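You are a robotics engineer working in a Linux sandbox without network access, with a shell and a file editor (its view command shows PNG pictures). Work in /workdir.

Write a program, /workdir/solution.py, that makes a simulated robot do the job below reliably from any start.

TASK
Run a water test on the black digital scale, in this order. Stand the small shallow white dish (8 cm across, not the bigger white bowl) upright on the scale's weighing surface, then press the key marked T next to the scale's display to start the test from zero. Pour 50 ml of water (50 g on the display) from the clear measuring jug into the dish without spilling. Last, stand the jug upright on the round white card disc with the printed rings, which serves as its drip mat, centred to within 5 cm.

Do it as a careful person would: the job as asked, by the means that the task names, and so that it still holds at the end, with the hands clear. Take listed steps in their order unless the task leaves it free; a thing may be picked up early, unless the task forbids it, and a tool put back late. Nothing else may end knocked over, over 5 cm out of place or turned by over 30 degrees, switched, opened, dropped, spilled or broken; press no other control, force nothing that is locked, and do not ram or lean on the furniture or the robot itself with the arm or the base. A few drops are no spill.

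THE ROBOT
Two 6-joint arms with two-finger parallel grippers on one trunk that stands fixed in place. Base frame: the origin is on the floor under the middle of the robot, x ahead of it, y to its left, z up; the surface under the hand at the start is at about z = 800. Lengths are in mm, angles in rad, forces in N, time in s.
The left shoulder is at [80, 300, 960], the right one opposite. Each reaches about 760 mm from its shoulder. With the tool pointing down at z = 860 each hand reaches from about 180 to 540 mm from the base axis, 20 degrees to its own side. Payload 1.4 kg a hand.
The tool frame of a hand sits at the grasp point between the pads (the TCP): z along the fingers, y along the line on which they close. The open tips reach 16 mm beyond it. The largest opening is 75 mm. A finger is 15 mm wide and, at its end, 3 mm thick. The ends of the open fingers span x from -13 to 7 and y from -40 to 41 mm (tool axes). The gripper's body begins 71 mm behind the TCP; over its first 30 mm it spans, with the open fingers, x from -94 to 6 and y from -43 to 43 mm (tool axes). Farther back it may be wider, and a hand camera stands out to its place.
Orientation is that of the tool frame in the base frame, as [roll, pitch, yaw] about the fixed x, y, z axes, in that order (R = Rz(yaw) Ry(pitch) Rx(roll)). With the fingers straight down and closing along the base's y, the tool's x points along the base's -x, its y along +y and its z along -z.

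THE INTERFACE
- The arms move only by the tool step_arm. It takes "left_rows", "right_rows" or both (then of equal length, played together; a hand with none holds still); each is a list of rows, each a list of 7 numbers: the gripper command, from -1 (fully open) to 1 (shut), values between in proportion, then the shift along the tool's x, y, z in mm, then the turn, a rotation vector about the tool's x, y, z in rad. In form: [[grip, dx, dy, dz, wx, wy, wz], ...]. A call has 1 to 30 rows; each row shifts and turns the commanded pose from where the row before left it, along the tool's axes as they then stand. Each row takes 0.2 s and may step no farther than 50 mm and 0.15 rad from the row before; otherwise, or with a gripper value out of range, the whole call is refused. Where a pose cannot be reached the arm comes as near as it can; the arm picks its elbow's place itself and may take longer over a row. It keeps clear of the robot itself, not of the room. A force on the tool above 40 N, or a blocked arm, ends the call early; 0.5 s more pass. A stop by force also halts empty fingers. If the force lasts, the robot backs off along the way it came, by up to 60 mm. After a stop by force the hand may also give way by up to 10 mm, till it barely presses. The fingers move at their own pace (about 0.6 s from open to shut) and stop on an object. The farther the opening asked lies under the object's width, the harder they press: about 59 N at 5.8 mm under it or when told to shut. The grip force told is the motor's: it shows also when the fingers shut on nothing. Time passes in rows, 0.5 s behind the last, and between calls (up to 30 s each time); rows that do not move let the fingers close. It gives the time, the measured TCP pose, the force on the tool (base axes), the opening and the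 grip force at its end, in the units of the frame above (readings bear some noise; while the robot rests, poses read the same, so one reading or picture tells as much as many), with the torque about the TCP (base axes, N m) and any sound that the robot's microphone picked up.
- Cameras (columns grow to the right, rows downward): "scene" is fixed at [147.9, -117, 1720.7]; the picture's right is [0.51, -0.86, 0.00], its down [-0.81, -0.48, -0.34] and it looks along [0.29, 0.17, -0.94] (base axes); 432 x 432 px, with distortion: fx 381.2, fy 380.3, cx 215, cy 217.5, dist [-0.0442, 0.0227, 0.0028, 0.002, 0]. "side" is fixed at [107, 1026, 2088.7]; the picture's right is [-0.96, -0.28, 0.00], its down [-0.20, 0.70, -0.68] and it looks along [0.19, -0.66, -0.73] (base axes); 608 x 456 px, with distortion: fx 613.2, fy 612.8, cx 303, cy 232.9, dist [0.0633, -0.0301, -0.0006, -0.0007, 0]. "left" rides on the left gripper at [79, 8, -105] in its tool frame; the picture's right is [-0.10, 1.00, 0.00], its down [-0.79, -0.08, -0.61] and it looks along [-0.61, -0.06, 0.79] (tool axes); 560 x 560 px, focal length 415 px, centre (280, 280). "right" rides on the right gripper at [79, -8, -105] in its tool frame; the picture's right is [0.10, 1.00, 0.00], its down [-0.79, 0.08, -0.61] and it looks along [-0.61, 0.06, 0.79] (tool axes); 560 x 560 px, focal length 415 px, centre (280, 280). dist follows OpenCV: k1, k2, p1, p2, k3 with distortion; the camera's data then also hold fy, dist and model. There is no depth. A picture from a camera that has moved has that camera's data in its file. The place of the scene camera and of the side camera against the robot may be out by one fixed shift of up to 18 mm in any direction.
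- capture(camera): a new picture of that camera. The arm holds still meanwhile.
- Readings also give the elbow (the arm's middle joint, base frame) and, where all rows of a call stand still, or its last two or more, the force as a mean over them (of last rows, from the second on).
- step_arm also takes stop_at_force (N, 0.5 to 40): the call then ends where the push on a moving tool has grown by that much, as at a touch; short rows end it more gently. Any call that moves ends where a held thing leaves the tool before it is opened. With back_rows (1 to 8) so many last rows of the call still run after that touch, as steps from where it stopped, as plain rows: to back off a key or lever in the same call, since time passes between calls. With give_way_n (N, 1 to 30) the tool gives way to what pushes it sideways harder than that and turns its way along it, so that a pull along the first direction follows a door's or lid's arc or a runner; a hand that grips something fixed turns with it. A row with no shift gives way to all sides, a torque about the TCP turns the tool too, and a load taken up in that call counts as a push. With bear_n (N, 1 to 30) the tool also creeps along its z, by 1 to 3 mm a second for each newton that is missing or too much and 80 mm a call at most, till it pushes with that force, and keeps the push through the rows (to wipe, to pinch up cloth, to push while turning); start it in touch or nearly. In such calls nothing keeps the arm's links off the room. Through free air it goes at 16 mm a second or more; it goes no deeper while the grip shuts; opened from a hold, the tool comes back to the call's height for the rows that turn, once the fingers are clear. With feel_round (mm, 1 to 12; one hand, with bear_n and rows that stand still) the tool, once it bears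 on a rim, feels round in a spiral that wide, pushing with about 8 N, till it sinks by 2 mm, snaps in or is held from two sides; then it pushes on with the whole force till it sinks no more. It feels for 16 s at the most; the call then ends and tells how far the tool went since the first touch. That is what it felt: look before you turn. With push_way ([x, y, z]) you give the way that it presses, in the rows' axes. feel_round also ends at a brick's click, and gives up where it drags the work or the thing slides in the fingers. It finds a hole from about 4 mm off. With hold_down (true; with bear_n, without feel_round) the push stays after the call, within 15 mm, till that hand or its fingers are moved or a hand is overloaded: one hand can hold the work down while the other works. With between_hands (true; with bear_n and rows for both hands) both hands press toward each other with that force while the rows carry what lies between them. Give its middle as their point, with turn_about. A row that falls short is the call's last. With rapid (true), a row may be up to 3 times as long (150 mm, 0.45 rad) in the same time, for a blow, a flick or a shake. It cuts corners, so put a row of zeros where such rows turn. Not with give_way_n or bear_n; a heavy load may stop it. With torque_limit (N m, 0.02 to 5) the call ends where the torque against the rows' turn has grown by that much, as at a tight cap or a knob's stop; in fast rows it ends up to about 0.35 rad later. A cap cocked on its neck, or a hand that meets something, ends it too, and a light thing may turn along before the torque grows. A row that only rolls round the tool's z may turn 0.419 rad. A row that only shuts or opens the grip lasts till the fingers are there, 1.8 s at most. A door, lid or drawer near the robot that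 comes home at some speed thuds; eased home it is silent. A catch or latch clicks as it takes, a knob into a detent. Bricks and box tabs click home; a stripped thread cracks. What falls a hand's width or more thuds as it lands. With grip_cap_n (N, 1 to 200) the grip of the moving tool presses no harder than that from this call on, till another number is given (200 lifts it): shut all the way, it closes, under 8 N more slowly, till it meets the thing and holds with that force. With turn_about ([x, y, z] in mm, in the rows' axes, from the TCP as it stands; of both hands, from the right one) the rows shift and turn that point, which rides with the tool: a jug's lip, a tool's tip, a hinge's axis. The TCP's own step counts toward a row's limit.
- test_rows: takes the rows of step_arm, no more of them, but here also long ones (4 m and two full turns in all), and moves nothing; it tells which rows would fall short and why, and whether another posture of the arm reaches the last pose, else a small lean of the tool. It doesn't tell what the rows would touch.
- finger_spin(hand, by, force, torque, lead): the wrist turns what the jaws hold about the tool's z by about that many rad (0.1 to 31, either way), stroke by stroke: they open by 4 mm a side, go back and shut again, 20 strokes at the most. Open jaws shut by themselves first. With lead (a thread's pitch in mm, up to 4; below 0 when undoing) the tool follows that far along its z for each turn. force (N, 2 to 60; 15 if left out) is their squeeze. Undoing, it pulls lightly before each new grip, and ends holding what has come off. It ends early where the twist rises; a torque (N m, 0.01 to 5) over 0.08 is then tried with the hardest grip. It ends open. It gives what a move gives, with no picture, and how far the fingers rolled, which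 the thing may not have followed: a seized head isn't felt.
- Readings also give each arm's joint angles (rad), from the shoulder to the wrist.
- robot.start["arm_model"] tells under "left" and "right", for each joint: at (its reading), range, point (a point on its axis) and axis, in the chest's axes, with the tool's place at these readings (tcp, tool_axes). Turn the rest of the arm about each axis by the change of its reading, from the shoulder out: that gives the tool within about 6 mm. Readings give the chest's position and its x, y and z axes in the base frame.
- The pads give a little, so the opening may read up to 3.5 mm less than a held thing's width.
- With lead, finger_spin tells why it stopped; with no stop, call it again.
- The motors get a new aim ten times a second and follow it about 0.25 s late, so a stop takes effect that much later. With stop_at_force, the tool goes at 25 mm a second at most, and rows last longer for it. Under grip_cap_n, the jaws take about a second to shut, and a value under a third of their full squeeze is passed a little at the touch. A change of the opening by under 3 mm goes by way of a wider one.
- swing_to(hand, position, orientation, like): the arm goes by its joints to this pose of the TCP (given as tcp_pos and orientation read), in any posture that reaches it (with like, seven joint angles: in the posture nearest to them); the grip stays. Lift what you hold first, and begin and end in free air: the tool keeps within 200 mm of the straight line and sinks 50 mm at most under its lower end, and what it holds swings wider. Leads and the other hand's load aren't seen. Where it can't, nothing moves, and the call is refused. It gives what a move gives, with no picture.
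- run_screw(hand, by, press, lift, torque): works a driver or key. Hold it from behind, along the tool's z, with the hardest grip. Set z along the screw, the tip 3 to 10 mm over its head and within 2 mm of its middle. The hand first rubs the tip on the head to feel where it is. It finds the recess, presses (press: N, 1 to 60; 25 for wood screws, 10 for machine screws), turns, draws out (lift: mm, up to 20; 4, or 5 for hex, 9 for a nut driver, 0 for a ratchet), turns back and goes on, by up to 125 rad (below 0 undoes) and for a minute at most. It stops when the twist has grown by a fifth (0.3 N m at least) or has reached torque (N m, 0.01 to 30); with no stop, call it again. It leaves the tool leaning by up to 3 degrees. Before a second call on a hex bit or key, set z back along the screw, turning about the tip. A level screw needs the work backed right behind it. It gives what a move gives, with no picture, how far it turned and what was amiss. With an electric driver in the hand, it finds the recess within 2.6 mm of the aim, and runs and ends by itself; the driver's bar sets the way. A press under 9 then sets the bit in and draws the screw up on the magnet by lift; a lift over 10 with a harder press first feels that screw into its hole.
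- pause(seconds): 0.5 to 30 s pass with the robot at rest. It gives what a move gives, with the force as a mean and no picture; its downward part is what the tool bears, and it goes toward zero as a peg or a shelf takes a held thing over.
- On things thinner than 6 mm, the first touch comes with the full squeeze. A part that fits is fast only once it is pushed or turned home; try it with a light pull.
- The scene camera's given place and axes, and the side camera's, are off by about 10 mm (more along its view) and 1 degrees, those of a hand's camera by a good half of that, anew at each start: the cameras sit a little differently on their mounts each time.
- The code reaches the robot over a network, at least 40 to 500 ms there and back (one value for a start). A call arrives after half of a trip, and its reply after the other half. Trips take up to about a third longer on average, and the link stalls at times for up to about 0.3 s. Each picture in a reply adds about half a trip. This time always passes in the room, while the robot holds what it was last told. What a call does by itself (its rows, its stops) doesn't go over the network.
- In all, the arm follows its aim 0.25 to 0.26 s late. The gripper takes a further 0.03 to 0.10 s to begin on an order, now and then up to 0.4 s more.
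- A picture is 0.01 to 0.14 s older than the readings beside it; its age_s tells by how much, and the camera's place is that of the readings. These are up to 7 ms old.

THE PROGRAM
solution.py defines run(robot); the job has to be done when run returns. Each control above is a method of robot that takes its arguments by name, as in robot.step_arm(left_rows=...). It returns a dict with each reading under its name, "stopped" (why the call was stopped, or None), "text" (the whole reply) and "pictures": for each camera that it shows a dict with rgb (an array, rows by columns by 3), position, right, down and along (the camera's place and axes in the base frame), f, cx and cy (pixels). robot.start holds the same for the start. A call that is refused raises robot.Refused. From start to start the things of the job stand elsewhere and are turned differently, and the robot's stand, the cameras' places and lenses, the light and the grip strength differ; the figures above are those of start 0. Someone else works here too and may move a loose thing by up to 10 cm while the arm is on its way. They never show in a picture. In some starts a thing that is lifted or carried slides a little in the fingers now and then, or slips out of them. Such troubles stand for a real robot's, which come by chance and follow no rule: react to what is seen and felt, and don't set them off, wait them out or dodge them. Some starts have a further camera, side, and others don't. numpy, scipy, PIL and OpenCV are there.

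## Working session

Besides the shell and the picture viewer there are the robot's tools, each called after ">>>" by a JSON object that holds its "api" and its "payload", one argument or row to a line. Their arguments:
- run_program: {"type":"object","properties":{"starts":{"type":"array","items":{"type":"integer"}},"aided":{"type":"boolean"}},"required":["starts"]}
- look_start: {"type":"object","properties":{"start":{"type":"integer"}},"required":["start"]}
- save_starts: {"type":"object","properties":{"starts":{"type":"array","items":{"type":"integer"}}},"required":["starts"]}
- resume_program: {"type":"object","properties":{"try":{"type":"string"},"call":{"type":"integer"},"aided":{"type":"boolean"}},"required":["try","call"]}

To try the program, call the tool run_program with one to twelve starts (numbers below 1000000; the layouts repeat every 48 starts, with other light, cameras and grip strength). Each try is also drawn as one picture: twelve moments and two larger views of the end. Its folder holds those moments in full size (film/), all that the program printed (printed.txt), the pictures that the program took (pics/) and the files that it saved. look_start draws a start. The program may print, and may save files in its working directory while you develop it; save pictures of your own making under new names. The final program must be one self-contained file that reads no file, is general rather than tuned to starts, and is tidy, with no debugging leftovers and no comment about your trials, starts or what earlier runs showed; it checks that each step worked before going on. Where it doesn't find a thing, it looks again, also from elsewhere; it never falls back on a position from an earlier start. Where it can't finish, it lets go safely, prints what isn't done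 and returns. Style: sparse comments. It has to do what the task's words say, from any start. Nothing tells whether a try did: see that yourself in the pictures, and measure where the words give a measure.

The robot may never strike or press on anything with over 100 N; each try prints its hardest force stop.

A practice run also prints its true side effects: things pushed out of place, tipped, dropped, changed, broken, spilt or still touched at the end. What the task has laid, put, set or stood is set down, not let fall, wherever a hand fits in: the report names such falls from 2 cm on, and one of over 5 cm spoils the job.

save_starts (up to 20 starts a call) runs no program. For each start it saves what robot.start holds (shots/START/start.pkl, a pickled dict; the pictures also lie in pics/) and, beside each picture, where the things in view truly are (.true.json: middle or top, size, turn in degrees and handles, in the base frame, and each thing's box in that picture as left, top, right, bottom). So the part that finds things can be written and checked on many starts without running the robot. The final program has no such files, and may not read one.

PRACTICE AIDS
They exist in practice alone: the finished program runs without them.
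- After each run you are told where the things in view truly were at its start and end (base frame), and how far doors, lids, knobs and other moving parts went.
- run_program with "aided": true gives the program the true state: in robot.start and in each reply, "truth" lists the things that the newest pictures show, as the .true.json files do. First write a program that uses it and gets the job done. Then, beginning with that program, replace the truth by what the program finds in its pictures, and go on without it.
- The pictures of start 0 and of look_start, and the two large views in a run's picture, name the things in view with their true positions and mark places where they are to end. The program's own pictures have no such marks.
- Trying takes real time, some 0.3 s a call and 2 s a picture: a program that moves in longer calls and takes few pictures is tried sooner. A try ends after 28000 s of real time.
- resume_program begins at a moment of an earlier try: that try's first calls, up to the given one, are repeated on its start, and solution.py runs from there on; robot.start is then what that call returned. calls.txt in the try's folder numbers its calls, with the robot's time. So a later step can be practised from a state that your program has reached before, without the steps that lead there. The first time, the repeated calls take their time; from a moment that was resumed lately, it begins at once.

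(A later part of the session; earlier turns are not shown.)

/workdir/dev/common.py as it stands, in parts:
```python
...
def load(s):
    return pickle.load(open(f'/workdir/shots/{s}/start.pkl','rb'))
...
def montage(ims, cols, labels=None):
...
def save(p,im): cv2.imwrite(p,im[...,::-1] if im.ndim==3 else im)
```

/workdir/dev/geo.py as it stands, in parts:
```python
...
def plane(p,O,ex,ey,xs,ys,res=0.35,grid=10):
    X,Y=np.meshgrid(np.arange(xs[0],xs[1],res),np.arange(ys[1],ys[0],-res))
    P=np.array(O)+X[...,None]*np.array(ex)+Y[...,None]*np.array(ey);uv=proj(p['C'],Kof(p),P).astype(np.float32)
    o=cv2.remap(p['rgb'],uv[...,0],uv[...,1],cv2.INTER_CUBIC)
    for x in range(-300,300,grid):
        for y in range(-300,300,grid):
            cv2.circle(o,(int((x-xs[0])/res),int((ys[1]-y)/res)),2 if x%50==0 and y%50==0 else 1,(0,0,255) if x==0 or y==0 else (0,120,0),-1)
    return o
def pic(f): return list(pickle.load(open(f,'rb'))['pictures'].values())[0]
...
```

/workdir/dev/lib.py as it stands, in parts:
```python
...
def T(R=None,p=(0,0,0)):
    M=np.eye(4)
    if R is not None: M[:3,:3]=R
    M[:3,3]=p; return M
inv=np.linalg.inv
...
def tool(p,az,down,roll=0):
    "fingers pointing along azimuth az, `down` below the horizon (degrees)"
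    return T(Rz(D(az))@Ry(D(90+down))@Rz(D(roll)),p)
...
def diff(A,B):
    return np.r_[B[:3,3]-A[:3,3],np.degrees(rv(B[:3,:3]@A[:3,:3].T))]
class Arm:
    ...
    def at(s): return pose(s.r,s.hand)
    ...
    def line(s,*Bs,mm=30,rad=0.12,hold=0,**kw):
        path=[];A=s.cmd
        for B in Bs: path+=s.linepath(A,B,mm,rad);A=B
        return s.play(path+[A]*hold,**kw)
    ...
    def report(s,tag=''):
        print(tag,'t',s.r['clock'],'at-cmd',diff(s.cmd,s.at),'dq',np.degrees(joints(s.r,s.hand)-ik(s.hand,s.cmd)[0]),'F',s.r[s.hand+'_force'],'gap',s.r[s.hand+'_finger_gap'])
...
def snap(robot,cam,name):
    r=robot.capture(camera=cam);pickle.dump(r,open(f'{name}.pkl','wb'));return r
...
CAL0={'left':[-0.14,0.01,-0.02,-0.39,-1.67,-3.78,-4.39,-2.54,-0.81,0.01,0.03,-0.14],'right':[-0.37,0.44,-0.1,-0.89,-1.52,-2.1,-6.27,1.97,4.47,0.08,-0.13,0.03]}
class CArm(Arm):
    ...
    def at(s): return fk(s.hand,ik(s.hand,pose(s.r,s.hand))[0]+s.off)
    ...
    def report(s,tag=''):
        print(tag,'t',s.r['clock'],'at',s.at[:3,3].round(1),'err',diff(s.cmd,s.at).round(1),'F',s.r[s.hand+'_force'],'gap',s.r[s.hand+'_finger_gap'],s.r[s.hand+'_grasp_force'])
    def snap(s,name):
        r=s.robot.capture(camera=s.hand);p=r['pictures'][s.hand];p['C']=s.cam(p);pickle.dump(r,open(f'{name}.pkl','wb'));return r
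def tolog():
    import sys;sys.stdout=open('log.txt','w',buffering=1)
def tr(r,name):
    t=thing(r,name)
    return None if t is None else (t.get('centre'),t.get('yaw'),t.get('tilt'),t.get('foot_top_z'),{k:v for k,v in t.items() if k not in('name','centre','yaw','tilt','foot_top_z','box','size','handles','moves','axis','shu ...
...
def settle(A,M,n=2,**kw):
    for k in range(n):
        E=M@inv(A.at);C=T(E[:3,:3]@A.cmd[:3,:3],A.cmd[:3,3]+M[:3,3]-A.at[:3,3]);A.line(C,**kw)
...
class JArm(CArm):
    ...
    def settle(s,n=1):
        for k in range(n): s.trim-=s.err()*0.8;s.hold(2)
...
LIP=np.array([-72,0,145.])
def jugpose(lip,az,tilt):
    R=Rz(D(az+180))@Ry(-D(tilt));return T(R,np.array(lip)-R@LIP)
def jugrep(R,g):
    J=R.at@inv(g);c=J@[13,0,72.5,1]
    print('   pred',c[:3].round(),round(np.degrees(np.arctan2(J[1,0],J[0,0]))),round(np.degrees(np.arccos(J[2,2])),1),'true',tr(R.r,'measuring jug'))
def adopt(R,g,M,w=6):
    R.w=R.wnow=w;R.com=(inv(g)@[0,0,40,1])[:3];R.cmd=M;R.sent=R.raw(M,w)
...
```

```bash
cd /workdir; cat solution.py; echo ------; cat dev/common.py; echo ------; cat dev/sfm.py; echo -----; cat dev/fit1.py; echo ----; cat dev/anchor.py; echo ----; cat dev/geo.py; cat dev/mont.py dev/pm.py
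```

```text
import sys,os; sys.path.insert(0,'/workdir/dev')
from lib import *
def run(robot):
    tolog()
    L,R=JArm(robot,'left',CAL0['left']),JArm(robot,'right',CAL0['right'],0)
    robot.capture(camera='scene')
    J=T(Rz(D(-84)),(488.6,-254.1,800))
    g=tool((93,-3,80),90,14,0)
    G=J@g
    R.line(up(30)@R.cmd)
    R.go(up(130)@J@tool((93,0,80),90,30,0)@back(50),up(-15)@J@tool((93,0,80),90,30,0)@back(70));print(handle_in_tool(R))
    R.line(J@up(0,0,-45)@g);R.settle();print(handle_in_tool(R))
    L.go(lookpose('left',(615,25,830),330,-15,45,70,(280,130)))
    for d in(20,0):
        R.line(J@up(0,0,-d)@g,mm=10);R.report(d);print(handle_in_tool(R))
    R.settle();R.snap('c0');print(handle_in_tool(R))
    for gr in(.65,1):
        R.hold(4,gr);R.report(gr);print(handle_in_tool(R))
    R.snap('c1')
    R.w=6;R.com=(inv(g)@[0,0,40,1])[:3];R.hold(8);R.report('ff');jugrep(R,g)
    R.line(up(40)@G,mm=6);R.report('lift');jugrep(R,g);print(handle_in_tool(R))
    lip=np.array([648,22,900.]);az=90
    R.line(jugpose(lip+[0,-30,90],az,0)@g,mm=12,rad=.04);R.report('near');jugrep(R,g)
    R.line(jugpose(lip+[0,0,40],az,30)@g,mm=12,rad=.04);R.report('30');jugrep(R,g)
    R.line(jugpose(lip,az,44)@g,mm=8,rad=.03);R.settle(2);R.report('44');jugrep(R,g);print(handle_in_tool(R));L.snap('d1')
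    k=0
    for t in list(np.arange(45,56.1,1)):
        R.line(jugpose(lip,az,t)@g,rad=.01);R.report(t);jugrep(R,g)
        k+=1;L.snap(f'e{k:02d}');r=robot.pause(seconds=2);k+=1;L.snap(f'e{k:02d}')
    R.line(jugpose(lip,az,44)@g,rad=.03);L.snap('f');print(handle_in_tool(R))
------
import pickle, json, numpy as np, cv2
def load(s):
    return pickle.load(open(f'/workdir/shots/{s}/start.pkl','rb'))
def truth(s):
    d={}
    import glob
    for f in sorted(glob.glob(f'/workdir/shots/{s}/pics/*.true.json')):
        for t in json.load(open(f))['things']:
            d.setdefault(t['name'],t)
    return d
def montage(ims, cols, labels=None):
    h=max(i.shape[0] for i in ims); w=max(i.shape[1] for i in ims)
    rows=(len(ims)+cols-1)//cols
    M=np.zeros((rows*h,cols*w,3),np.uint8)
    for k,i in enumerate(ims):
        if i.ndim==2: i=np.dstack([i]*3)
        i=i.copy()
        if labels is not None: cv2.putText(i,str(labels[k]),(3,16),0,0.55,(255,255,0),2)
        M[k//cols*h:k//cols*h+i.shape[0],k%cols*w:k%cols*w+i.shape[1]]=i
    return M
def save(p,im): cv2.imwrite(p,im[...,::-1] if im.ndim==3 else im)
------
from lib import *
from common import save,montage
import glob,sys
from scipy.optimize import least_squares
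from scipy.sparse import lil_matrix
def Kof(p): return np.array([[p['f'],0,p['cx']],[0,p.get('fy',p['f']),p['cy']],[0,0,1]])
def proj(C,K,P):
    c=(np.asarray(P,float)-C[:3,3])@C[:3,:3]; return c[...,:2]/c[...,2:]*[K[0,0],K[1,1]]+K[:2,2]
def back(C,K,uv,z):
    uv=np.asarray(uv,float);d=np.concatenate([(uv-K[:2,2])/[K[0,0],K[1,1]],np.ones(uv.shape[:-1]+(1,))],-1)@C[:3,:3].T
    return C[:3,3]+d*((z-C[2,3])/d[...,2:])
def ortho(im,C,K,x0,x1,y0,y1,z,res):
    X,Y=np.meshgrid(np.arange(x0,x1,res),np.arange(y0,y1,res),indexing='ij')
    P=np.dstack([X,Y,np.full(X.shape,z)]);uv=proj(C,K,P).astype(np.float32)
    uv[((P-C[:3,3])@C[:3,2])<20]=-1
    return cv2.remap(im,uv[...,0],uv[...,1],cv2.INTER_CUBIC),uv
def gripmask(hand):
    m=np.ones((560,560),np.uint8)
    for poly in ([(0,420),(170,200),(205,200),(205,560),(0,560)],[(560,400),(420,200),(370,200),(370,560),(560,560)],[(0,420),(560,420),(560,560),(0,560)]):
        cv2.fillPoly(m,[np.array(poly)],0)
    return m
def run(d):
    fs=sorted(glob.glob(d+'/[lr][0-9]*.pkl'));V=[]
    sift=cv2.SIFT_create(3000,contrastThreshold=0.008)
    for f in fs:
        r=pickle.load(open(f,'rb'));h=list(r['pictures'])[0];p=r['pictures'][h];C=campose(p);K=Kof(p)
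        g=p['rgb'].astype(np.float32);wood=(g[...,0]>g[...,2]*1.25)&(g[...,0]>70)&(gripmask(h)>0)
        o,uv=ortho(p['rgb'],C,K,250,850,-350,400,800,0.8);m,_=ortho(wood.astype(np.uint8)*255,C,K,250,850,-350,400,800,0.8)
        m=cv2.erode((m>128).astype(np.uint8),np.ones((13,13)))
        l=np.log(o.astype(np.float32).mean(2)+5);l=l-cv2.GaussianBlur(l,(0,0),10);l=np.clip(128+l*900,0,255).astype(np.uint8)
        kp,de=sift.detectAndCompute(l,m)
        xy=np.array([[250+k.pt[1]*.8,-350+k.pt[0]*.8,800] for k in kp])
        V.append(dict(f=f,h=h,r=r,p=p,C=C,K=K,xy=xy[:,:2],uv=proj(C,K,xy),de=de))
    bf=cv2.BFMatcher();pairs=[]
    for i in range(len(V)):
        for j in range(i):
            a,b=V[i],V[j]
            ms=[m for m,n in bf.knnMatch(a['de'],b['de'],k=2) if m.distance<0.8*n.distance and np.linalg.norm(a['xy'][m.queryIdx]-b['xy'][m.trainIdx])<80]
            if len(ms)<20: continue
            ia=np.array([m.queryIdx for m in ms]);ib=np.array([m.trainIdx for m in ms])
            H,inl=cv2.findHomography(a['xy'][ia],b['xy'][ib],cv2.RANSAC,1.2)
            k=np.flatnonzero(inl)
            if len(k)>=18:
                k=np.random.permutation(k)[:25];pairs.append((i,j,a['uv'][ia[k]],b['uv'][ib[k]]))
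    print(len(pairs),'pairs',np.bincount([p[0] for p in pairs]+[p[1] for p in pairs]))
    I=np.concatenate([[p[0]]*len(p[2]) for p in pairs]);J=np.concatenate([[p[1]]*len(p[2]) for p in pairs]);A=np.vstack([p[2] for p in pairs]);B=np.vstack([p[3] for p in pairs])
    C0=np.array([v['C'] for v in V]);K=V[0]['K']
    def poses(x):
        x=x.reshape(-1,6);return Rot.from_rotvec(x[:,3:]/300).as_matrix()@C0[:,:3,:3],C0[:,:3,3]+x[:,:3]
    def res(x):
        R,t=poses(x);out=[]
        for i,j,a,b in((I,J,A,B),(J,I,B,A)):
            d=np.einsum('nij,nj->ni',R[i],np.c_[(a-280)/K[0,0],np.ones(len(a))]);P=t[i]+d*((800-t[i,2])/d[:,2])[:,None]
            c=np.einsum('nji,nj->ni',R[j],P-t[j]);out.append((c[:,:2]/c[:,2:]*K[0,0]+280-b).ravel())
        return np.concatenate(out+[x*0.01])
    x=np.zeros(6*len(V));n=len(I);S=lil_matrix((4*n+len(x),len(x)),dtype=int)
    for k in range(6):
        for off in(0,2*n):
            for e in(0,1):
                S[off+2*np.arange(n)+e,6*I+k]=1;S[off+2*np.arange(n)+e,6*J+k]=1
    S[4*n+np.arange(len(x)),np.arange(len(x))]=1
    from scipy.optimize._numdiff import approx_derivative,group_columns
    S=S.tocsr();G=group_columns(S)
    for it in range(12):
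        r=res(x);w=1/np.sqrt(1+(r/(1.0 if it>3 else 10))**2);w[4*n:]=1
        Jm=approx_derivative(res,x,sparsity=(S,G)).multiply(w[:,None]).tocsr()
        x=x-np.linalg.solve((Jm.T@Jm).toarray(),Jm.T@(r*w))
    print('med res',np.median(np.abs(res(x)[:4*n])))
    R,t=poses(x)
    for v,a,b in zip(V,R,t): v['Ct']=T(a,b);del v['de']
    pickle.dump(V,open(d+'/sfm.pkl','wb'))
if __name__=='__main__': run(sys.argv[1])
-----
from sfm import *
def grav(hand,q):
    F=fk(hand,q,True);ax=[2,1,1,1,0,2]
    ms=[(1,(0,0,130),1.3),(2,(-40,0,130),0.9),(3,(0,0,50),0.4),(4,(0,0,20),0.35),(5,(10,0,70),0.7)]
    tq=np.zeros(6)
    for l,c,m in ms:
        P=(F[l]@np.r_[c,1])[:3]
        for j in range(l+1): tq[j]+=np.cross((P-F[j][:3,3])/1000,[0,0,-9.81*m])@F[j][:3,ax[j]]
    return tq
for d in('../runs/005_start0','../runs/005_start3'):
    V=pickle.load(open(d+'/sfm2.pkl','rb'))
    for v in V: v['q']=ik(v['h'],v['C']@inv(mount(v['h'])))[0];v['g']=grav(v['h'],v['q'])
    for mode in range(4):
        def res(x,show=False):
            out=[]
            G=T(Rz(x[-1]/300),(x[-3],x[-2],0))
            for v in V:
                y=x[:24] if v['h']=='left' else x[24:48]
                q=v['q']+D(y[:6])+(mode>=1)*D(y[12:18])*v['g']+(mode>=2)*D(y[18:24])*np.tanh(v['g']/0.1)
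                C=fk(v['h'],q)@mount(v['h'])@T(expm(D(y[9:12])),y[6:9])
                Ct=v['Ct'].copy();Ct[:3,3]=(Ct[:3,3]-[600,0,800])*(1+x[-4]/300)+[600,0,800]
                Ct=T(None,(600,0,0))@G@T(None,(-600,0,0))@Ct
                e=diff(C,Ct);out.append(e*[1,1,1,5,5,5])
            if show: return np.array(out)/[1,1,1,5,5,5]
            return np.r_[np.concatenate(out),x*np.r_[([.3]*6+[.15]*3+[1]*3+[1]*6+[1]*6)*2,[.5]*4]]
        if mode==3: break
        x=least_squares(res,np.zeros(52)).x
        print(mode,'rms',res(x,True).std(0),x[-4:]);print(x[:24].round(2));print(x[24:48].round(2))
----
from sfm import *
def med(V,x0,x1,y0,y1,z,res):
    O=[]
    for v in V:
        o,_=ortho(v['p']['rgb'],v['Ct'],v['K'],x0,x1,y0,y1,z,res);m,_=ortho(gripmask(v['h']),v['Ct'],v['K'],x0,x1,y0,y1,z,res)
        o=o.astype(np.float32);o[m==0]=np.nan;O.append(o)
    return np.nan_to_num(np.nanmedian(np.array(O),0))
import warnings;warnings.simplefilter('ignore')
for d,key,disc in(('../runs/005_start0',(554,-15),(618,-185)),('../runs/005_start3',(504,-15),(496,-250))):
    V=pickle.load(open(d+'/sfm.pkl','rb'))
    for it in range(2):
        x0,y0=key[0]-50,key[1]-60
        o=med(V[::2],x0,x0+280,y0,y0+230,818,.5)
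        lcd=((o[...,1]>o[...,0])&(o[...,1]>90)).astype(np.uint8);c=max(cv2.findContours(lcd,0,1)[0],key=cv2.contourArea);r1=cv2.minAreaRect(c)
        c=max(cv2.findContours(cv2.morphologyEx((o.max(2)<70).astype(np.uint8),cv2.MORPH_OPEN,np.ones((5,5))),0,1)[0],key=cv2.contourArea);r2=cv2.minAreaRect(c)
        lc=np.array([x0+r1[0][1]*.5,y0+r1[0][0]*.5]);sc=np.array([x0+r2[0][1]*.5,y0+r2[0][0]*.5])
        o=med(V,disc[0]-80,disc[0]+80,disc[1]-80,disc[1]+80,802,.5)
        c=max(cv2.findContours(((o[...,2]>o[...,0]*.88)&(o[...,2]>120)).astype(np.uint8),0,1)[0],key=cv2.contourArea);(u,w),rad=cv2.minEnclosingCircle(c)
        dc=np.array([disc[0]-80+w*.5,disc[1]-80+u*.5])
        print('lcd',lc,np.array(r1[1])/2,r1[2],'scale',sc,np.array(r2[1])/2,r2[2],'disc',dc,rad)
        if it: break
        a=np.array([complex(*sc),complex(*dc)]);b=np.array([complex(key[0]+86,key[1]+55),complex(*disc)])
        k=(b[1]-b[0])/(a[1]-a[0]);t=b[0]-k*a[0];print(abs(k),np.degrees(np.angle(k)))
        for v in V:
            C=v['Ct'];z=k*complex(*C[:2,3])+t;v['Ct']=T(Rz(np.angle(k))@C[:3,:3],(z.real,z.imag,800+(C[2,3]-800)*abs(k)))
    pickle.dump(V,open(d+'/sfm2.pkl','wb'))
    for v in V[::2]:
        M=v['C']@inv(mount(v['h']));Mt=v['Ct']@inv(v['C'])@M
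        E=inv(M)@Mt
        print(v['h'][0],np.degrees(ik(v['h'],M)[0]).round(0),'base',diff(M,Mt).round(1),'tool',E[:3,3].round(1),np.degrees(rv(E)).round(1))
----
from sfm import *
def plane(p,O,ex,ey,xs,ys,res=0.35,grid=10):
    X,Y=np.meshgrid(np.arange(xs[0],xs[1],res),np.arange(ys[1],ys[0],-res))
    P=np.array(O)+X[...,None]*np.array(ex)+Y[...,None]*np.array(ey);uv=proj(p['C'],Kof(p),P).astype(np.float32)
    o=cv2.remap(p['rgb'],uv[...,0],uv[...,1],cv2.INTER_CUBIC)
    for x in range(-300,300,grid):
        for y in range(-300,300,grid):
            cv2.circle(o,(int((x-xs[0])/res),int((ys[1]-y)/res)),2 if x%50==0 and y%50==0 else 1,(0,0,255) if x==0 or y==0 else (0,120,0),-1)
    return o
def pic(f): return list(pickle.load(open(f,'rb'))['pictures'].values())[0]
if __name__=='__main__':
    d='../runs/006_start0/';u=np.array([np.cos(D(-68)),np.sin(D(-68)),0]);v=np.array([-u[1],u[0],0]);z=np.array([0,0,1.])
    O=np.array([438,-217,800.])
    ims=[plane(pic(d+f'r0{k}.pkl'),O,u,z,(-100,100),(-10,160)) for k in(2,3,4)]+[plane(pic(d+f'r0{k}.pkl'),O+z*145,u,v,(-100,100),(-85,85)) for k in(0,1,3)]
    save('m.png',montage(ims,3))
import sys,glob,os
from common import *
# usage: mont.py cols size files...
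cols=int(sys.argv[1]);size=int(sys.argv[2]);fs=sys.argv[3:]
ims=[]
for f in fs:
    im=cv2.imread(f)[...,::-1];k=size/max(im.shape[:2])
    ims.append(cv2.resize(im,None,fx=k,fy=k,interpolation=cv2.INTER_AREA if k<1 else cv2.INTER_CUBIC))
save('/workdir/dev/m.png',montage(ims,cols,[os.path.basename(f)[:-4] for f in fs]))
import sys,glob,os
from common import *
cols=int(sys.argv[1]);size=int(sys.argv[2]);fs=sys.argv[3:]
ims=[]
for f in fs:
    im=list(pickle.load(open(f,'rb'))['pictures'].values())[0]['rgb'];k=size/max(im.shape[:2])
    ims.append(cv2.resize(im,None,fx=k,fy=k,interpolation=cv2.INTER_AREA if k<1 else cv2.INTER_CUBIC))
save('/workdir/dev/m.png',montage(ims,cols,[os.path.basename(f)[:-4] for f in fs]))
```

View /workdir/start0/pics/000_scene.png

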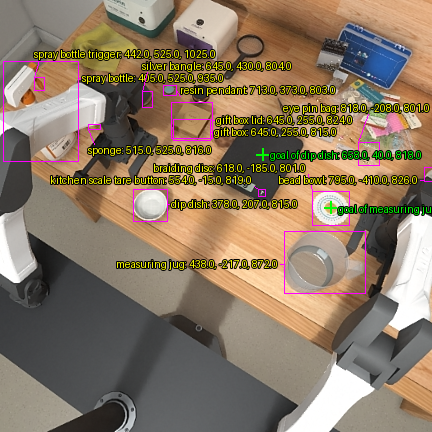

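```bash
cd /workdir; ls runs/012_start0 runs/012_start0/film; cat runs/012_start0/calls.txt | cut -c1-150 | tail -80; cat runs/012_start0/printed.txt | tail -20; cd dev; python pm.py 4 400 ../runs/012_start0/{d1,e11,e13,e15,e17,e19,c0,c1}.pkl
```

```text
runs/012_start0:
c0.pkl
c1.pkl
calls.txt
d1.pkl
e01.pkl
e02.pkl
e03.pkl
e04.pkl
e05.pkl
e06.pkl
e07.pkl
e08.pkl
e09.pkl
e10.pkl
e11.pkl
e12.pkl
e13.pkl
e14.pkl
e15.pkl
e16.pkl
e17.pkl
e18.pkl
e19.pkl
e20.pkl
e21.pkl
e22.pkl
e23.pkl
e24.pkl
f.pkl
film
film.png
log.txt
pics
printed.txt
solution.py

runs/012_start0/film:
00_63s.png
01_64s.png
02_75s.png
03_83s.png
04_89s.png
05_95s.png
06_107s.png
07_115s.png
08_124s.png
09_132s.png
10_150s.png
11_152s.png
45 52.7 s step_arm
46 52.9 s capture
47 55.1 s step_arm
48 56.7 s step_arm
49 56.9 s capture
50 59.0 s step_arm
51 60.6 s step_arm
52 62.7 s step_arm
53 63.7 s step_arm
54 63.9 s capture
55 64.8 s step_arm
56 68.3 s step_arm
57 69.6 s step_arm
58 70.7 s step_arm
59 72.6 s step_arm
60 74.0 s step_arm
61 75.3 s step_arm
62 76.6 s step_arm
63 76.8 s capture
64 78.5 s step_arm
65 80.0 s step_arm
66 80.2 s capture
67 82.6 s step_arm
68 84.7 s step_arm
69 89.4 s step_arm
70 92.9 s step_arm
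71 95.4 s step_arm
72 96.5 s step_arm
73 97.6 s step_arm
74 97.8 s capture
75 98.9 s step_arm
76 99.1 s capture
77 101.9 s pause
78 102.0 s capture
79 103.2 s step_arm
80 103.4 s capture
81 106.2 s pause
82 106.3 s capture
83 107.5 s step_arm
84 107.6 s capture
85 110.5 s pause
86 110.7 s capture
87 111.8 s step_arm
88 112.1 s capture
89 114.8 s pause
90 115.0 s capture
91 116.2 s step_arm
92 116.4 s capture
93 119.2 s pause
94 119.4 s capture
95 120.6 s step_arm
96 120.8 s capture
97 123.5 s pause
98 123.7 s capture
99 124.9 s step_arm
100 125.2 s capture
101 127.9 s pause
102 128.1 s capture
103 129.2 s step_arm
104 129.4 s capture
105 132.2 s pause
106 132.4 s capture
107 133.6 s step_arm
108 133.7 s capture
109 136.5 s pause
110 136.7 s capture
111 137.8 s step_arm
112 138.0 s capture
113 140.7 s pause
114 140.9 s capture
115 142.3 s step_arm
116 142.4 s capture
117 145.2 s pause
118 145.4 s capture
119 146.6 s step_arm
120 146.8 s capture
121 149.6 s pause
122 149.7 s capture
123 151.9 s step_arm
124 152.1 s capture
```

View /workdir/dev/m.png

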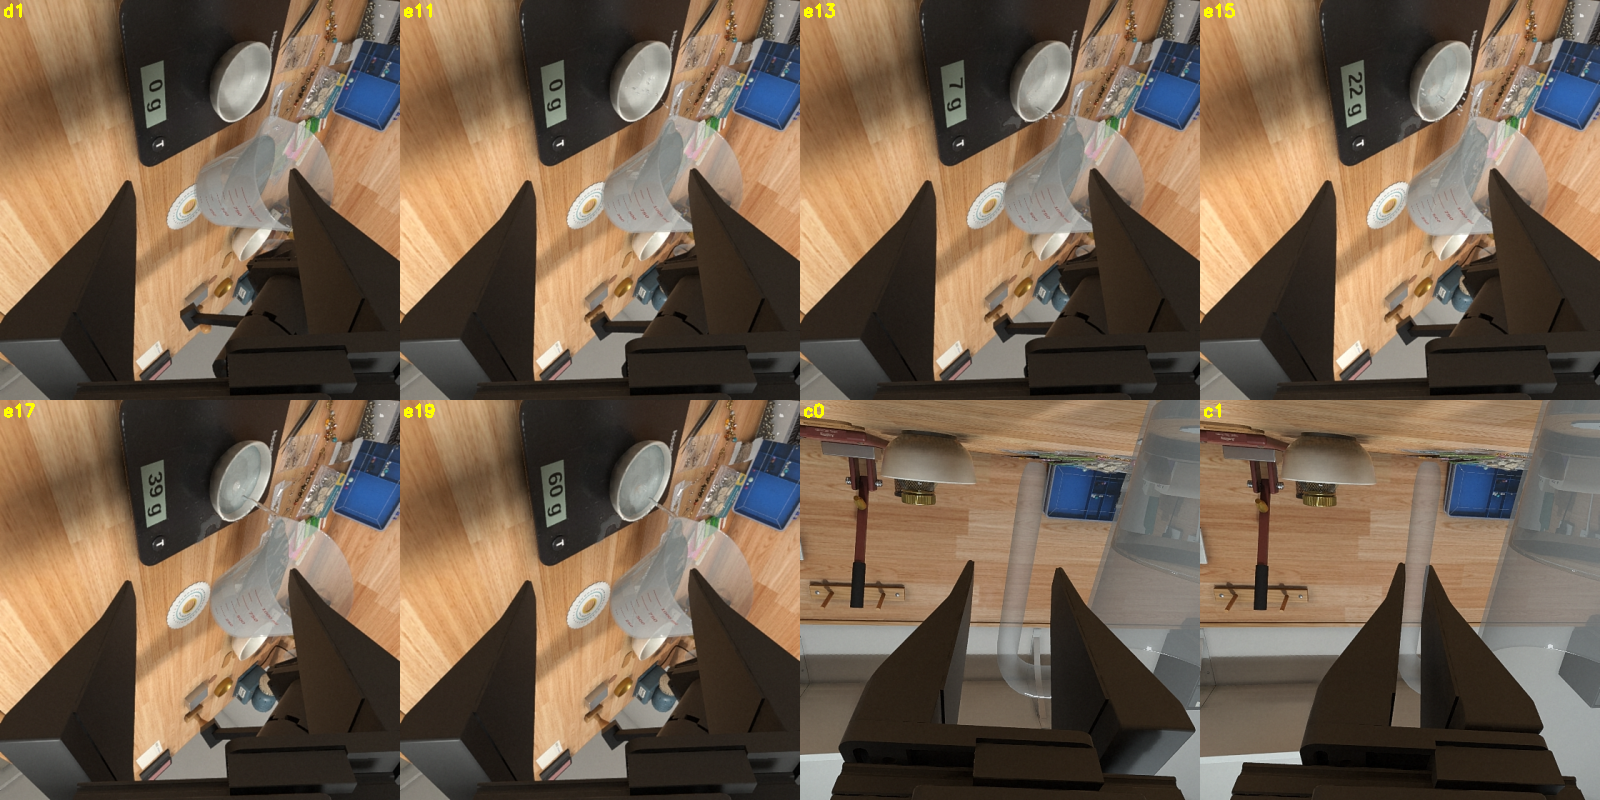

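```bash
cd /workdir/dev; fc-list 2>/dev/null | head; find / -iname "*.ttf" -o -iname "*.otf" 2>/dev/null | grep -v proc | head; cat > lcd0.py <<'E'
from geo import *
import glob
ims=[]
for f in sorted(glob.glob('../runs/012_start0/e*.pkl'))[10:]+sorted(glob.glob('../runs/007_start0/a*.pkl')):
    p=pic(f)
    if 'C' not in p: continue
    o=plane(p,(555,40,818),(0,-1,0),(1,0,0),(-45,70),(-22,22),res=.25,grid=600)
    ims.append(o)
save('m.png',montage(ims,3))
E
python lcd0.py
```

```text
(no output)
```

View /workdir/dev/m.png

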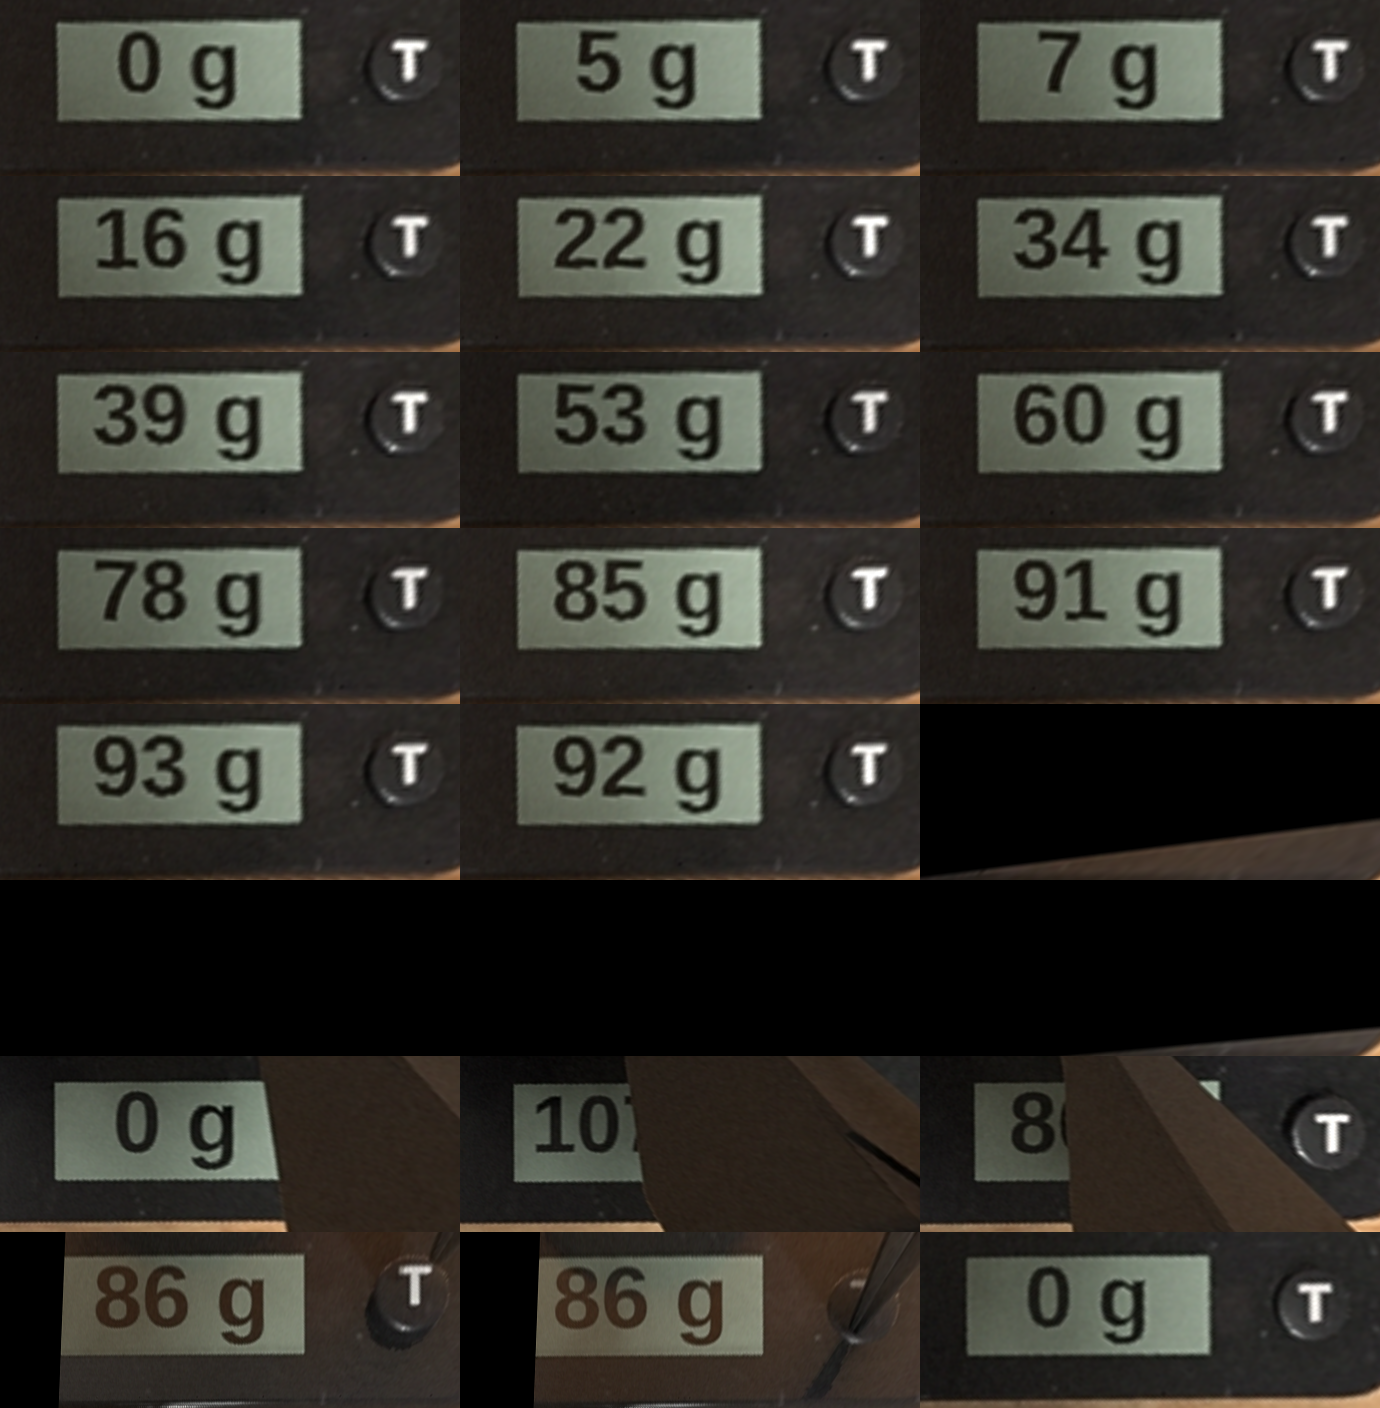

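```bash
cd /workdir/dev; cat > lcd.py <<'E'
from lib import *
def Kof(p): return np.array([[p['f'],0,p['cx']],[0,p.get('fy',p['f']),p['cy']],[0,0,1]])
def proj(C,K,P):
    c=(np.asarray(P,float)-C[:3,3])@C[:3,:3]; return c[...,:2]/c[...,2:]*[K[0,0],K[1,1]]+K[:2,2]
def sheet(p,O,w,h,res):
    u,v=np.meshgrid(np.arange(-w/2,w/2,res)+res/2,np.arange(-h/2,h/2,res)+res/2)
    P=np.array(O)+np.dstack([-v,-u,0*u]);uv=proj(p['C'],Kof(p),P).astype(np.float32)
    return cv2.remap(p['rgb'].astype(np.float32),uv[...,0],uv[...,1],cv2.INTER_CUBIC)
def ink(p,O):
    o=sheet(p,O,100,50,.25);g=o[...,1]
    m=((g>0.5*(np.percentile(g[60:140,120:280],70)+np.percentile(g,15)))&(g>o[...,0])).astype(np.uint8)
    c=cv2.convexHull(max(cv2.findContours(m,0,1)[0],key=cv2.contourArea))
    b=cv2.boxPoints(cv2.minAreaRect(c));b=b[np.argsort(np.arctan2(*(b-b.mean(0)).T[::-1]))]
    H=cv2.getPerspectiveTransform(b,np.float32([[0,0],[241,0],[241,97],[0,97]]))
    g=cv2.warpPerspective(g,H,(242,98))
    bg=cv2.GaussianBlur(cv2.dilate(g,np.ones((25,25))),(0,0),6);k=1-g/bg
    return np.clip((k-.1)/(np.percentile(k[5:-5,5:-5],97)-.1),0,1)
if __name__=='__main__':
    from geo import pic
    from common import save,montage
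    vals=dict(zip(range(11,25),[0,5,7,16,22,34,39,53,60,78,85,91,93,92]))
    I={v:ink(pic(f'../runs/012_start0/e{k}.pkl'),(555,40,818)) for k,v in vals.items()}
    G={d:[] for d in '0123456789'};adv=47.6
    for v,im in I.items():
        s=str(v)
        for i,d in enumerate(s):
            cx=81.5+adv*(i-(len(s)-1)/2)
            G[d].append(cv2.getRectSubPix(im,(48,72),(cx,41.5)))
    save('m.png',montage([np.uint8(255*np.pad(g,2)) for d in G for g in (G[d]+[np.zeros((72,48))]*5)[:5]],25))
    gl={d:np.round(cv2.resize(np.mean(G[d],0),(12,18),interpolation=cv2.INTER_AREA)) for d in G}
    for r in range(18): print('  '.join(''.join('#' if x else '.' for x in gl[d][r]) for d in G))
    pickle.dump({d:np.mean(G[d],0) for d in G},open('glyphs.pkl','wb'))
    for v in(0,60): print(np.flatnonzero(np.diff((I[v][8:-4].max(0)>.5).astype(int))),np.flatnonzero(np.diff((I[v][:,130:-8].max(1)>.5).astype(int))))
E
python lcd.py
```

```text
............  ............  ............  ............  ............  ............  ............  ............  ............  ............
............  ............  ............  ............  ............  ............  ............  .###........  ............  ............
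...######...  ....####....  ...######...  ..#######...  ......####..  .#########..  ...######...  .##########.  ...######...  ...######...
..########..  ..######....  .#########..  .#########..  .....#####..  .#########..  ..########..  .#....#####.  .#########..  .#########..
.###...###..  .#######....  .###...###..  .###....##..  ....######..  .###........  .###....##..  ........##..  .###....###.  .###...###..
.###....##..  .#...###....  .##.....##..  ........##..  ....##.###..  .###........  .###........  .......##...  .###....###.  .###....##..
.###....###.  .....###....  ........##..  .......###..  ...##..###..  .###........  .###........  ......###...  .###....##..  .##.....###.
.###....###.  .....###....  .......###..  ......###...  ..###..###..  .########...  .########...  ......##....  ..###..###..  .###....###.
.###....###.  .....###....  ......###...  ....####....  ..##...###..  .#########..  .#########..  .....###....  ...######...  .###...####.
.###....###.  .....###....  .....###....  ....######..  .##....###..  ..##....###.  .###....###.  .....##.....  ..###..###..  ..#########.
.###....###.  .....###....  ....###.....  ........##..  ###....###..  ........###.  .###....###.  ....###.....  .###....###.  ...####.###.
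.###....###.  .....###....  ...###......  ........###.  ############  ........###.  .###....###.  ....###.....  .###....###.  ........###.
.###....##..  .....###....  ..###.......  .##.....###.  .#####.####.  .##.....###.  .###....###.  ...###......  .###....###.  ........##..
..##...###..  .....###....  .###........  .###...####.  .......###..  .###...####.  ..##...###..  ...###......  .###....###.  .###...###..
..#######...  .##########.  .##########.  ..########..  .......###..  ..########..  ..########..  ...###......  .####..###..  ..#######...
....####....  .##########.  .##########.  ...#####....  .......##...  ...#####....  ....####....  ...###......  ...######...  ...#####....
............  ............  ............  ............  ............  ............  ............  ............  ............  ............
............  ............  ............  ............  ............  ............  ............  ............  ............  ............
[  0  60 100 132 175 239] [ 2 25 86 96]
[ 36  77  84 124 156 198 239] [ 1 24 85 95]
```

View /workdir/dev/m.png

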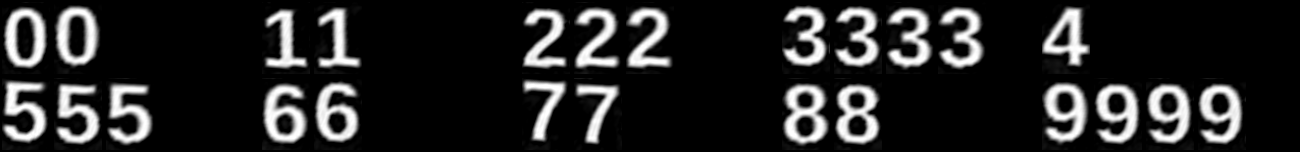

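```bash
cd /workdir/dev; cat >> lcd.py <<'E'
GL=pickle.load(open('/workdir/dev/glyphs.pkl','rb'))
def read(p,O):
    im=np.pad(ink(p,O),8).astype(np.float32);best=(-1,None)
    for n in(1,2,3):
        s='';sc=[]
        for i in range(n):
            cx=8+81.5+47.6*(i-(n-1)/2);w=cv2.getRectSubPix(im,(56,80),(cx,8+41.5))
            c={d:cv2.matchTemplate(w,g.astype(np.float32),cv2.TM_CCOEFF_NORMED).max() for d,g in GL.items()}
            d=max(c,key=c.get);s+=d;sc.append(c[d])
        if min(sc)>0.8 or min(sc)>best[0]: best=(min(sc),int(s))
    return best[1],round(float(best[0]),2)
E
python - <<'E'
from lcd import *
from geo import pic
for k in range(9,25): print(read(pic(f'../runs/012_start0/e{k:02d}.pkl'),(555,40,818)),end=' ')
E
grep -n -A1 -E "^(near|30|44|45|50.0|52.0)" ../runs/012_start0/log.txt | cut -c1-220
cat > ../solution.py <<'E'
import sys,os; sys.path.insert(0,'/workdir/dev')
from lib import *
import lcd
def run(robot):
    tolog()
    L,R=JArm(robot,'left',CAL0['left']),JArm(robot,'right',CAL0['right'],1)
    g=tool((93,-3,80),90,14,0)
    lip=np.array([648,22,900.]);az=90
    adopt(R,g,jugpose(lip+[0,0,40],az,30)@g)
    lip=np.array([650,40,880.])
    R.line(jugpose(lip,az,44)@g,mm=8,rad=.03);R.settle(2);R.report('44');jugrep(R,g);L.snap('d1')
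    k=0
    def look():
        nonlocal k;k+=1;r=L.snap(f'e{k:02d}');return lcd.read(r['pictures']['left'],(555,40,818))[0]
    t=46;w=0
    while t<58:
        t+=.5
        R.line(jugpose(lip,az,t)@g,rad=.02);w=look();J=R.at@inv(g);print(t,R.r['clock'],w,(J@np.r_[LIP,1])[:3].round(1),np.degrees(np.arccos(J[2,2])).round(2),tr(R.r,'measuring jug')[:3])
        if w>0: break
    for i in range(22):
        r=robot.pause(seconds=.5);w=look();print(t,r['clock'],w)
        if w>40: break
    R.line(jugpose(lip,az,t-6)@g,rad=.12)
    for i in range(4):
        w=look();r=robot.pause(seconds=.5);print('back',r['clock'],w)
E
```

```text
(0, 0.99) (0, 0.99) (0, 1.0) (5, 0.99) (7, 0.99) (16, 0.99) (22, 0.99) (34, 0.99) (39, 0.99) (53, 0.99) (60, 0.99) (78, 0.99) (85, 0.99) (91, 0.99) (93, 0.99) (92, 0.99) 17:near t 89.4 err [-1.1 -1.   3.5 -0.5 -0.4  0.1] dq [-0.  -0.6  0.5 -0.3  0.  -0.6] q [ 16.  36. 103. -35.  16.   4.] gap 9.6 59.2
18-   pred [647. -94. 920.] -90 0.6 true ([646.0, -97.0, 914.0], -88.0, 4, [837.0, 992.0], {})
19:30 t 92.9 err [-2.1 -1.7  0.5 -0.5  0.   0.2] dq [-0.1 -0.5  0.9 -0.4 -0.1 -0.6] q [ 23.  37.  95. -27.  30. -24.] gap 9.6 59.3
20-   pred [646. -90. 920.] -90 30.5 true ([646.0, -95.0, 914.0], -88.0, 34, [805.0, 1024.0], {})
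21:44 t 97.6 err [ 0.2  0.  -1.1 -0.4 -0.  -0. ] dq [ 0.   0.2 -0.  -0.3  0.1 -0.4] q [ 26.  40.  92. -29.  36. -38.] gap 9.6 58.8
22-   pred [648. -90. 905.] -90 44.4 true ([649.0, -96.0, 901.0], -87.0, 48, [787.0, 1015.0], {})
--
24:45.0 t 98.9 err [ 0.   0.2 -3.   0.1  0.1  0.2] dq [-0.   0.2  0.3 -0.5 -0.3  0.1] q [ 27.  40.  91. -29.  36. -39.] gap 9.6 59.0
25-   pred [648. -89. 906.] -90 44.9 true ([649.0, -95.0, 901.0], -87.0, 48, [787.0, 1015.0], {})
--
34:50.0 t 120.6 err [ 0.4  0.  -2.1  0.2 -0.4 -0.1] dq [-0.   0.3  0.3 -1.1  0.1 -0. ] q [ 28.  40.  89. -28.  38. -44.] gap 9.6 58.8
35-   pred [649. -88. 917.] -91 49.8 true ([650.0, -94.0, 913.0], -88.0, 53, [799.0, 1026.0], {})
--
38:52.0 t 129.2 err [ 1.3 -0.5  0.2  0.3 -0.6  0. ] dq [-0.1  0.2  0.1 -1.  -0.2 -0. ] q [ 28.  41.  88. -27.  39. -46.] gap 9.6 59.1
39-   pred [650. -88. 923.] -91 51.7 true ([651.0, -94.0, 919.0], -88.0, 55, [806.0, 1032.0], {})
```

>>> {"api": "resume_program", "payload": {
  "try": "012_start0",
  "call": 70,
  "aided": true
}}

```text
start 0: the program ran to its end; ended at 110 s after 21 calls; force stops 0; side effects: jug tipped; jug is still touched; picture: runs/013_start0/film.png
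truly, at the start (base frame, mm): dip dish middle [378.0, 207.0, 815.0], turned 29.0 degrees; kitchen scale pan top [658.0, 40.0, 818.0], turned -90.0 degrees; kitchen scale tare button middle [554.0, -15.0, 819.0], slid to -0.0 (shut 0.0, open 2.0); measuring jug middle [438.0, -217.0, 872.0], turned -68.0 degrees; braiding disc middle [618.0, -185.0, 801.0], turned 141.0 degrees; spray bottle middle [405.0, 525.0, 935.0], turned -180.0 degrees; gift box lid middle [645.0, 255.0, 824.0], turned -86.0 degrees; gift box middle [645.0, 255.0, 815.0], turned -86.0 degrees; sponge middle [515.0, 525.0, 816.0]; spray bottle trigger middle [442.0, 525.0, 1025.0], turned to -0.0 degrees (shut 0.0, open 20.0); silver bangle middle [645.0, 430.0, 804.0], turned -90.0 degrees; steel bench block middle [645.0, -570.0, 810.0], turned -85.0 degrees; eye pin middle [793.0, -204.0, 801.0], turned -87.0 degrees; bead bowl middle [795.0, -410.0, 826.0], turned -90.0 degrees; resin pendant middle [713.0, 373.0, 803.0], turned -30.0 degrees; eye pin bag middle [818.0, -208.0, 801.0], turned -90.0 degrees
truly, at the end (base frame, mm): dip dish middle [651.0, 32.0, 833.0], turned 4.0 degrees; kitchen scale pan top [658.0, 40.0, 818.0], turned -90.0 degrees; kitchen scale tare button middle [554.0, -15.0, 819.0], slid to -0.0 (shut 0.0, open 2.0); measuring jug middle [658.0, -76.0, 896.0], turned -90.0 degrees; braiding disc middle [618.0, -185.0, 801.0], turned 141.0 degrees; crimp bead packet middle [795.0, -146.0, 802.0], turned -90.0 degrees; kitchen scale middle [640.0, 40.0, 809.0], turned -90.0 degrees; crimp tube packet middle [803.0, -68.0, 804.0], turned -90.0 degrees; eye pin bag middle [818.0, -208.0, 801.0], turned -90.0 degrees; cord hank middle [857.0, -199.0, 807.0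], turned -90.0 degrees; head pin bag middle [831.0, 5.0, 803.0], turned -90.0 degrees; green zip bag middle [862.0, -209.0, 807.0], turned -90.0 degrees; dark charm bracelet middle [872.0, -92.0, 803.0], turned -90.0 degrees; dark bracelet fifth link middle [876.0, -75.0, 803.0], turned to -0.0 degrees (shut 0.0, open 100.0); gift box lid middle [645.0, 255.0, 824.0], turned -86.0 degrees; dark bracelet fourth link middle [880.0, -64.0, 802.0], turned to -0.0 degrees (shut 0.0, open 100.0)
truly, parts that move: kitchen scale tare button slides from 0 (shut) to 2 (open) mm: -0 at the start, -0 to -0 on the way, -0 at the end; spray bottle trigger turns from 0 (shut) to 20 (open) degrees: -0 at the start, -0 to -0 on the way, -0 at the end; tweezer leg turns from 0 (shut) to 8 (open) degrees: -0 at the start, -0 to -0 on the way, -0 at the end; eye pin bag zip turns from 0 (shut) to 80 (open) degrees: -0 at the start, -0 to -0 on the way, -0 at the end; dark bracelet last link turns from 0 (shut) to 100 (open) degrees: -0 at the start, -0 to -0 on the way, -0 at the end; green bag zip turns from 0 (shut) to 80 (open) degrees: -0 at the start, -0 to -0 on the way, -0 at the end; dark bracelet fifth link turns from 0 (shut) to 100 (open) degrees: -0 at the start, -0 to -0 on the way, -0 at the end; dark bracelet fourth link turns from 0 (shut) to 100 (open) degrees: -0 at the start, -0 to -0 on the way, -0 at the end
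```

```bash
cd /workdir/dev; cat ../runs/013_start0/log.txt | cut -c1-200; ls ../runs/013_start0; python pm.py 4 480 ../runs/013_start0/{d1,e04,e05,e06,e07,e08,e09,e10}.pkl
```

```text
44 t 97.6 err [ 1.7  0.  11.4  0.2 -1.7 -0.3] dq [ 0.  -0.5 -0.3 -1.2  0.5 -0.7] q [ 28.  44.  89. -31.  37. -37.] gap 9.6 59.3
   pred [654. -71. 899.] -92 43.8 true ([654.0, -78.0, 895.0], -89.0, 47, [782.0, 1008.0], {})
46.5 99.1 0 [653.1  42.1 887.9] 45.57 ([653.0, -76.0, 895.0], -88.0, 48)
47.0 100.3 0 [652.8  42.5 887.5] 46.0 ([653.0, -75.0, 895.0], -87.0, 49)
47.5 101.5 151 [653.   42.5 887.4] 46.18 ([653.0, -75.0, 895.0], -87.0, 49)
47.5 103.0 96
back 105.7 0
back 107.3 0
back 108.8 0
back 110.3 0
calls.txt
d1.pkl
e01.pkl
e02.pkl
e03.pkl
e04.pkl
e05.pkl
e06.pkl
e07.pkl
e08.pkl
film
film.png
log.txt
pics
printed.txt
solution.pyTraceback (most recent call last):
  File "/workdir/dev/pm.py", line 6, in <module>
    im=list(pickle.load(open(f,'rb'))['pictures'].values())[0]['rgb'];k=size/max(im.shape[:2])
                        ~~~~^^^^^^^^
FileNotFoundError: [Errno 2] No such file or directory: '../runs/013_start0/e09.pkl'
```

View /workdir/dev/m.png

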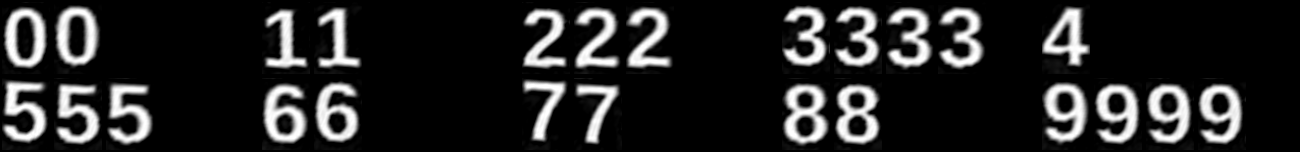

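```bash
cd /workdir; python - <<'E'
s=open('solution.py').read()
s=s.replace("lip=np.array([650,40,880.])","lip=np.array([650,40,900.])")
s=s.replace("R.line(jugpose(lip,az,44)@g,mm=8,rad=.03)","R.line(jugpose(lip+[0,0,8],az,44)@g,mm=8,rad=.03)")
open('solution.py','w').write(s)
E
```

```text
(no output)
```

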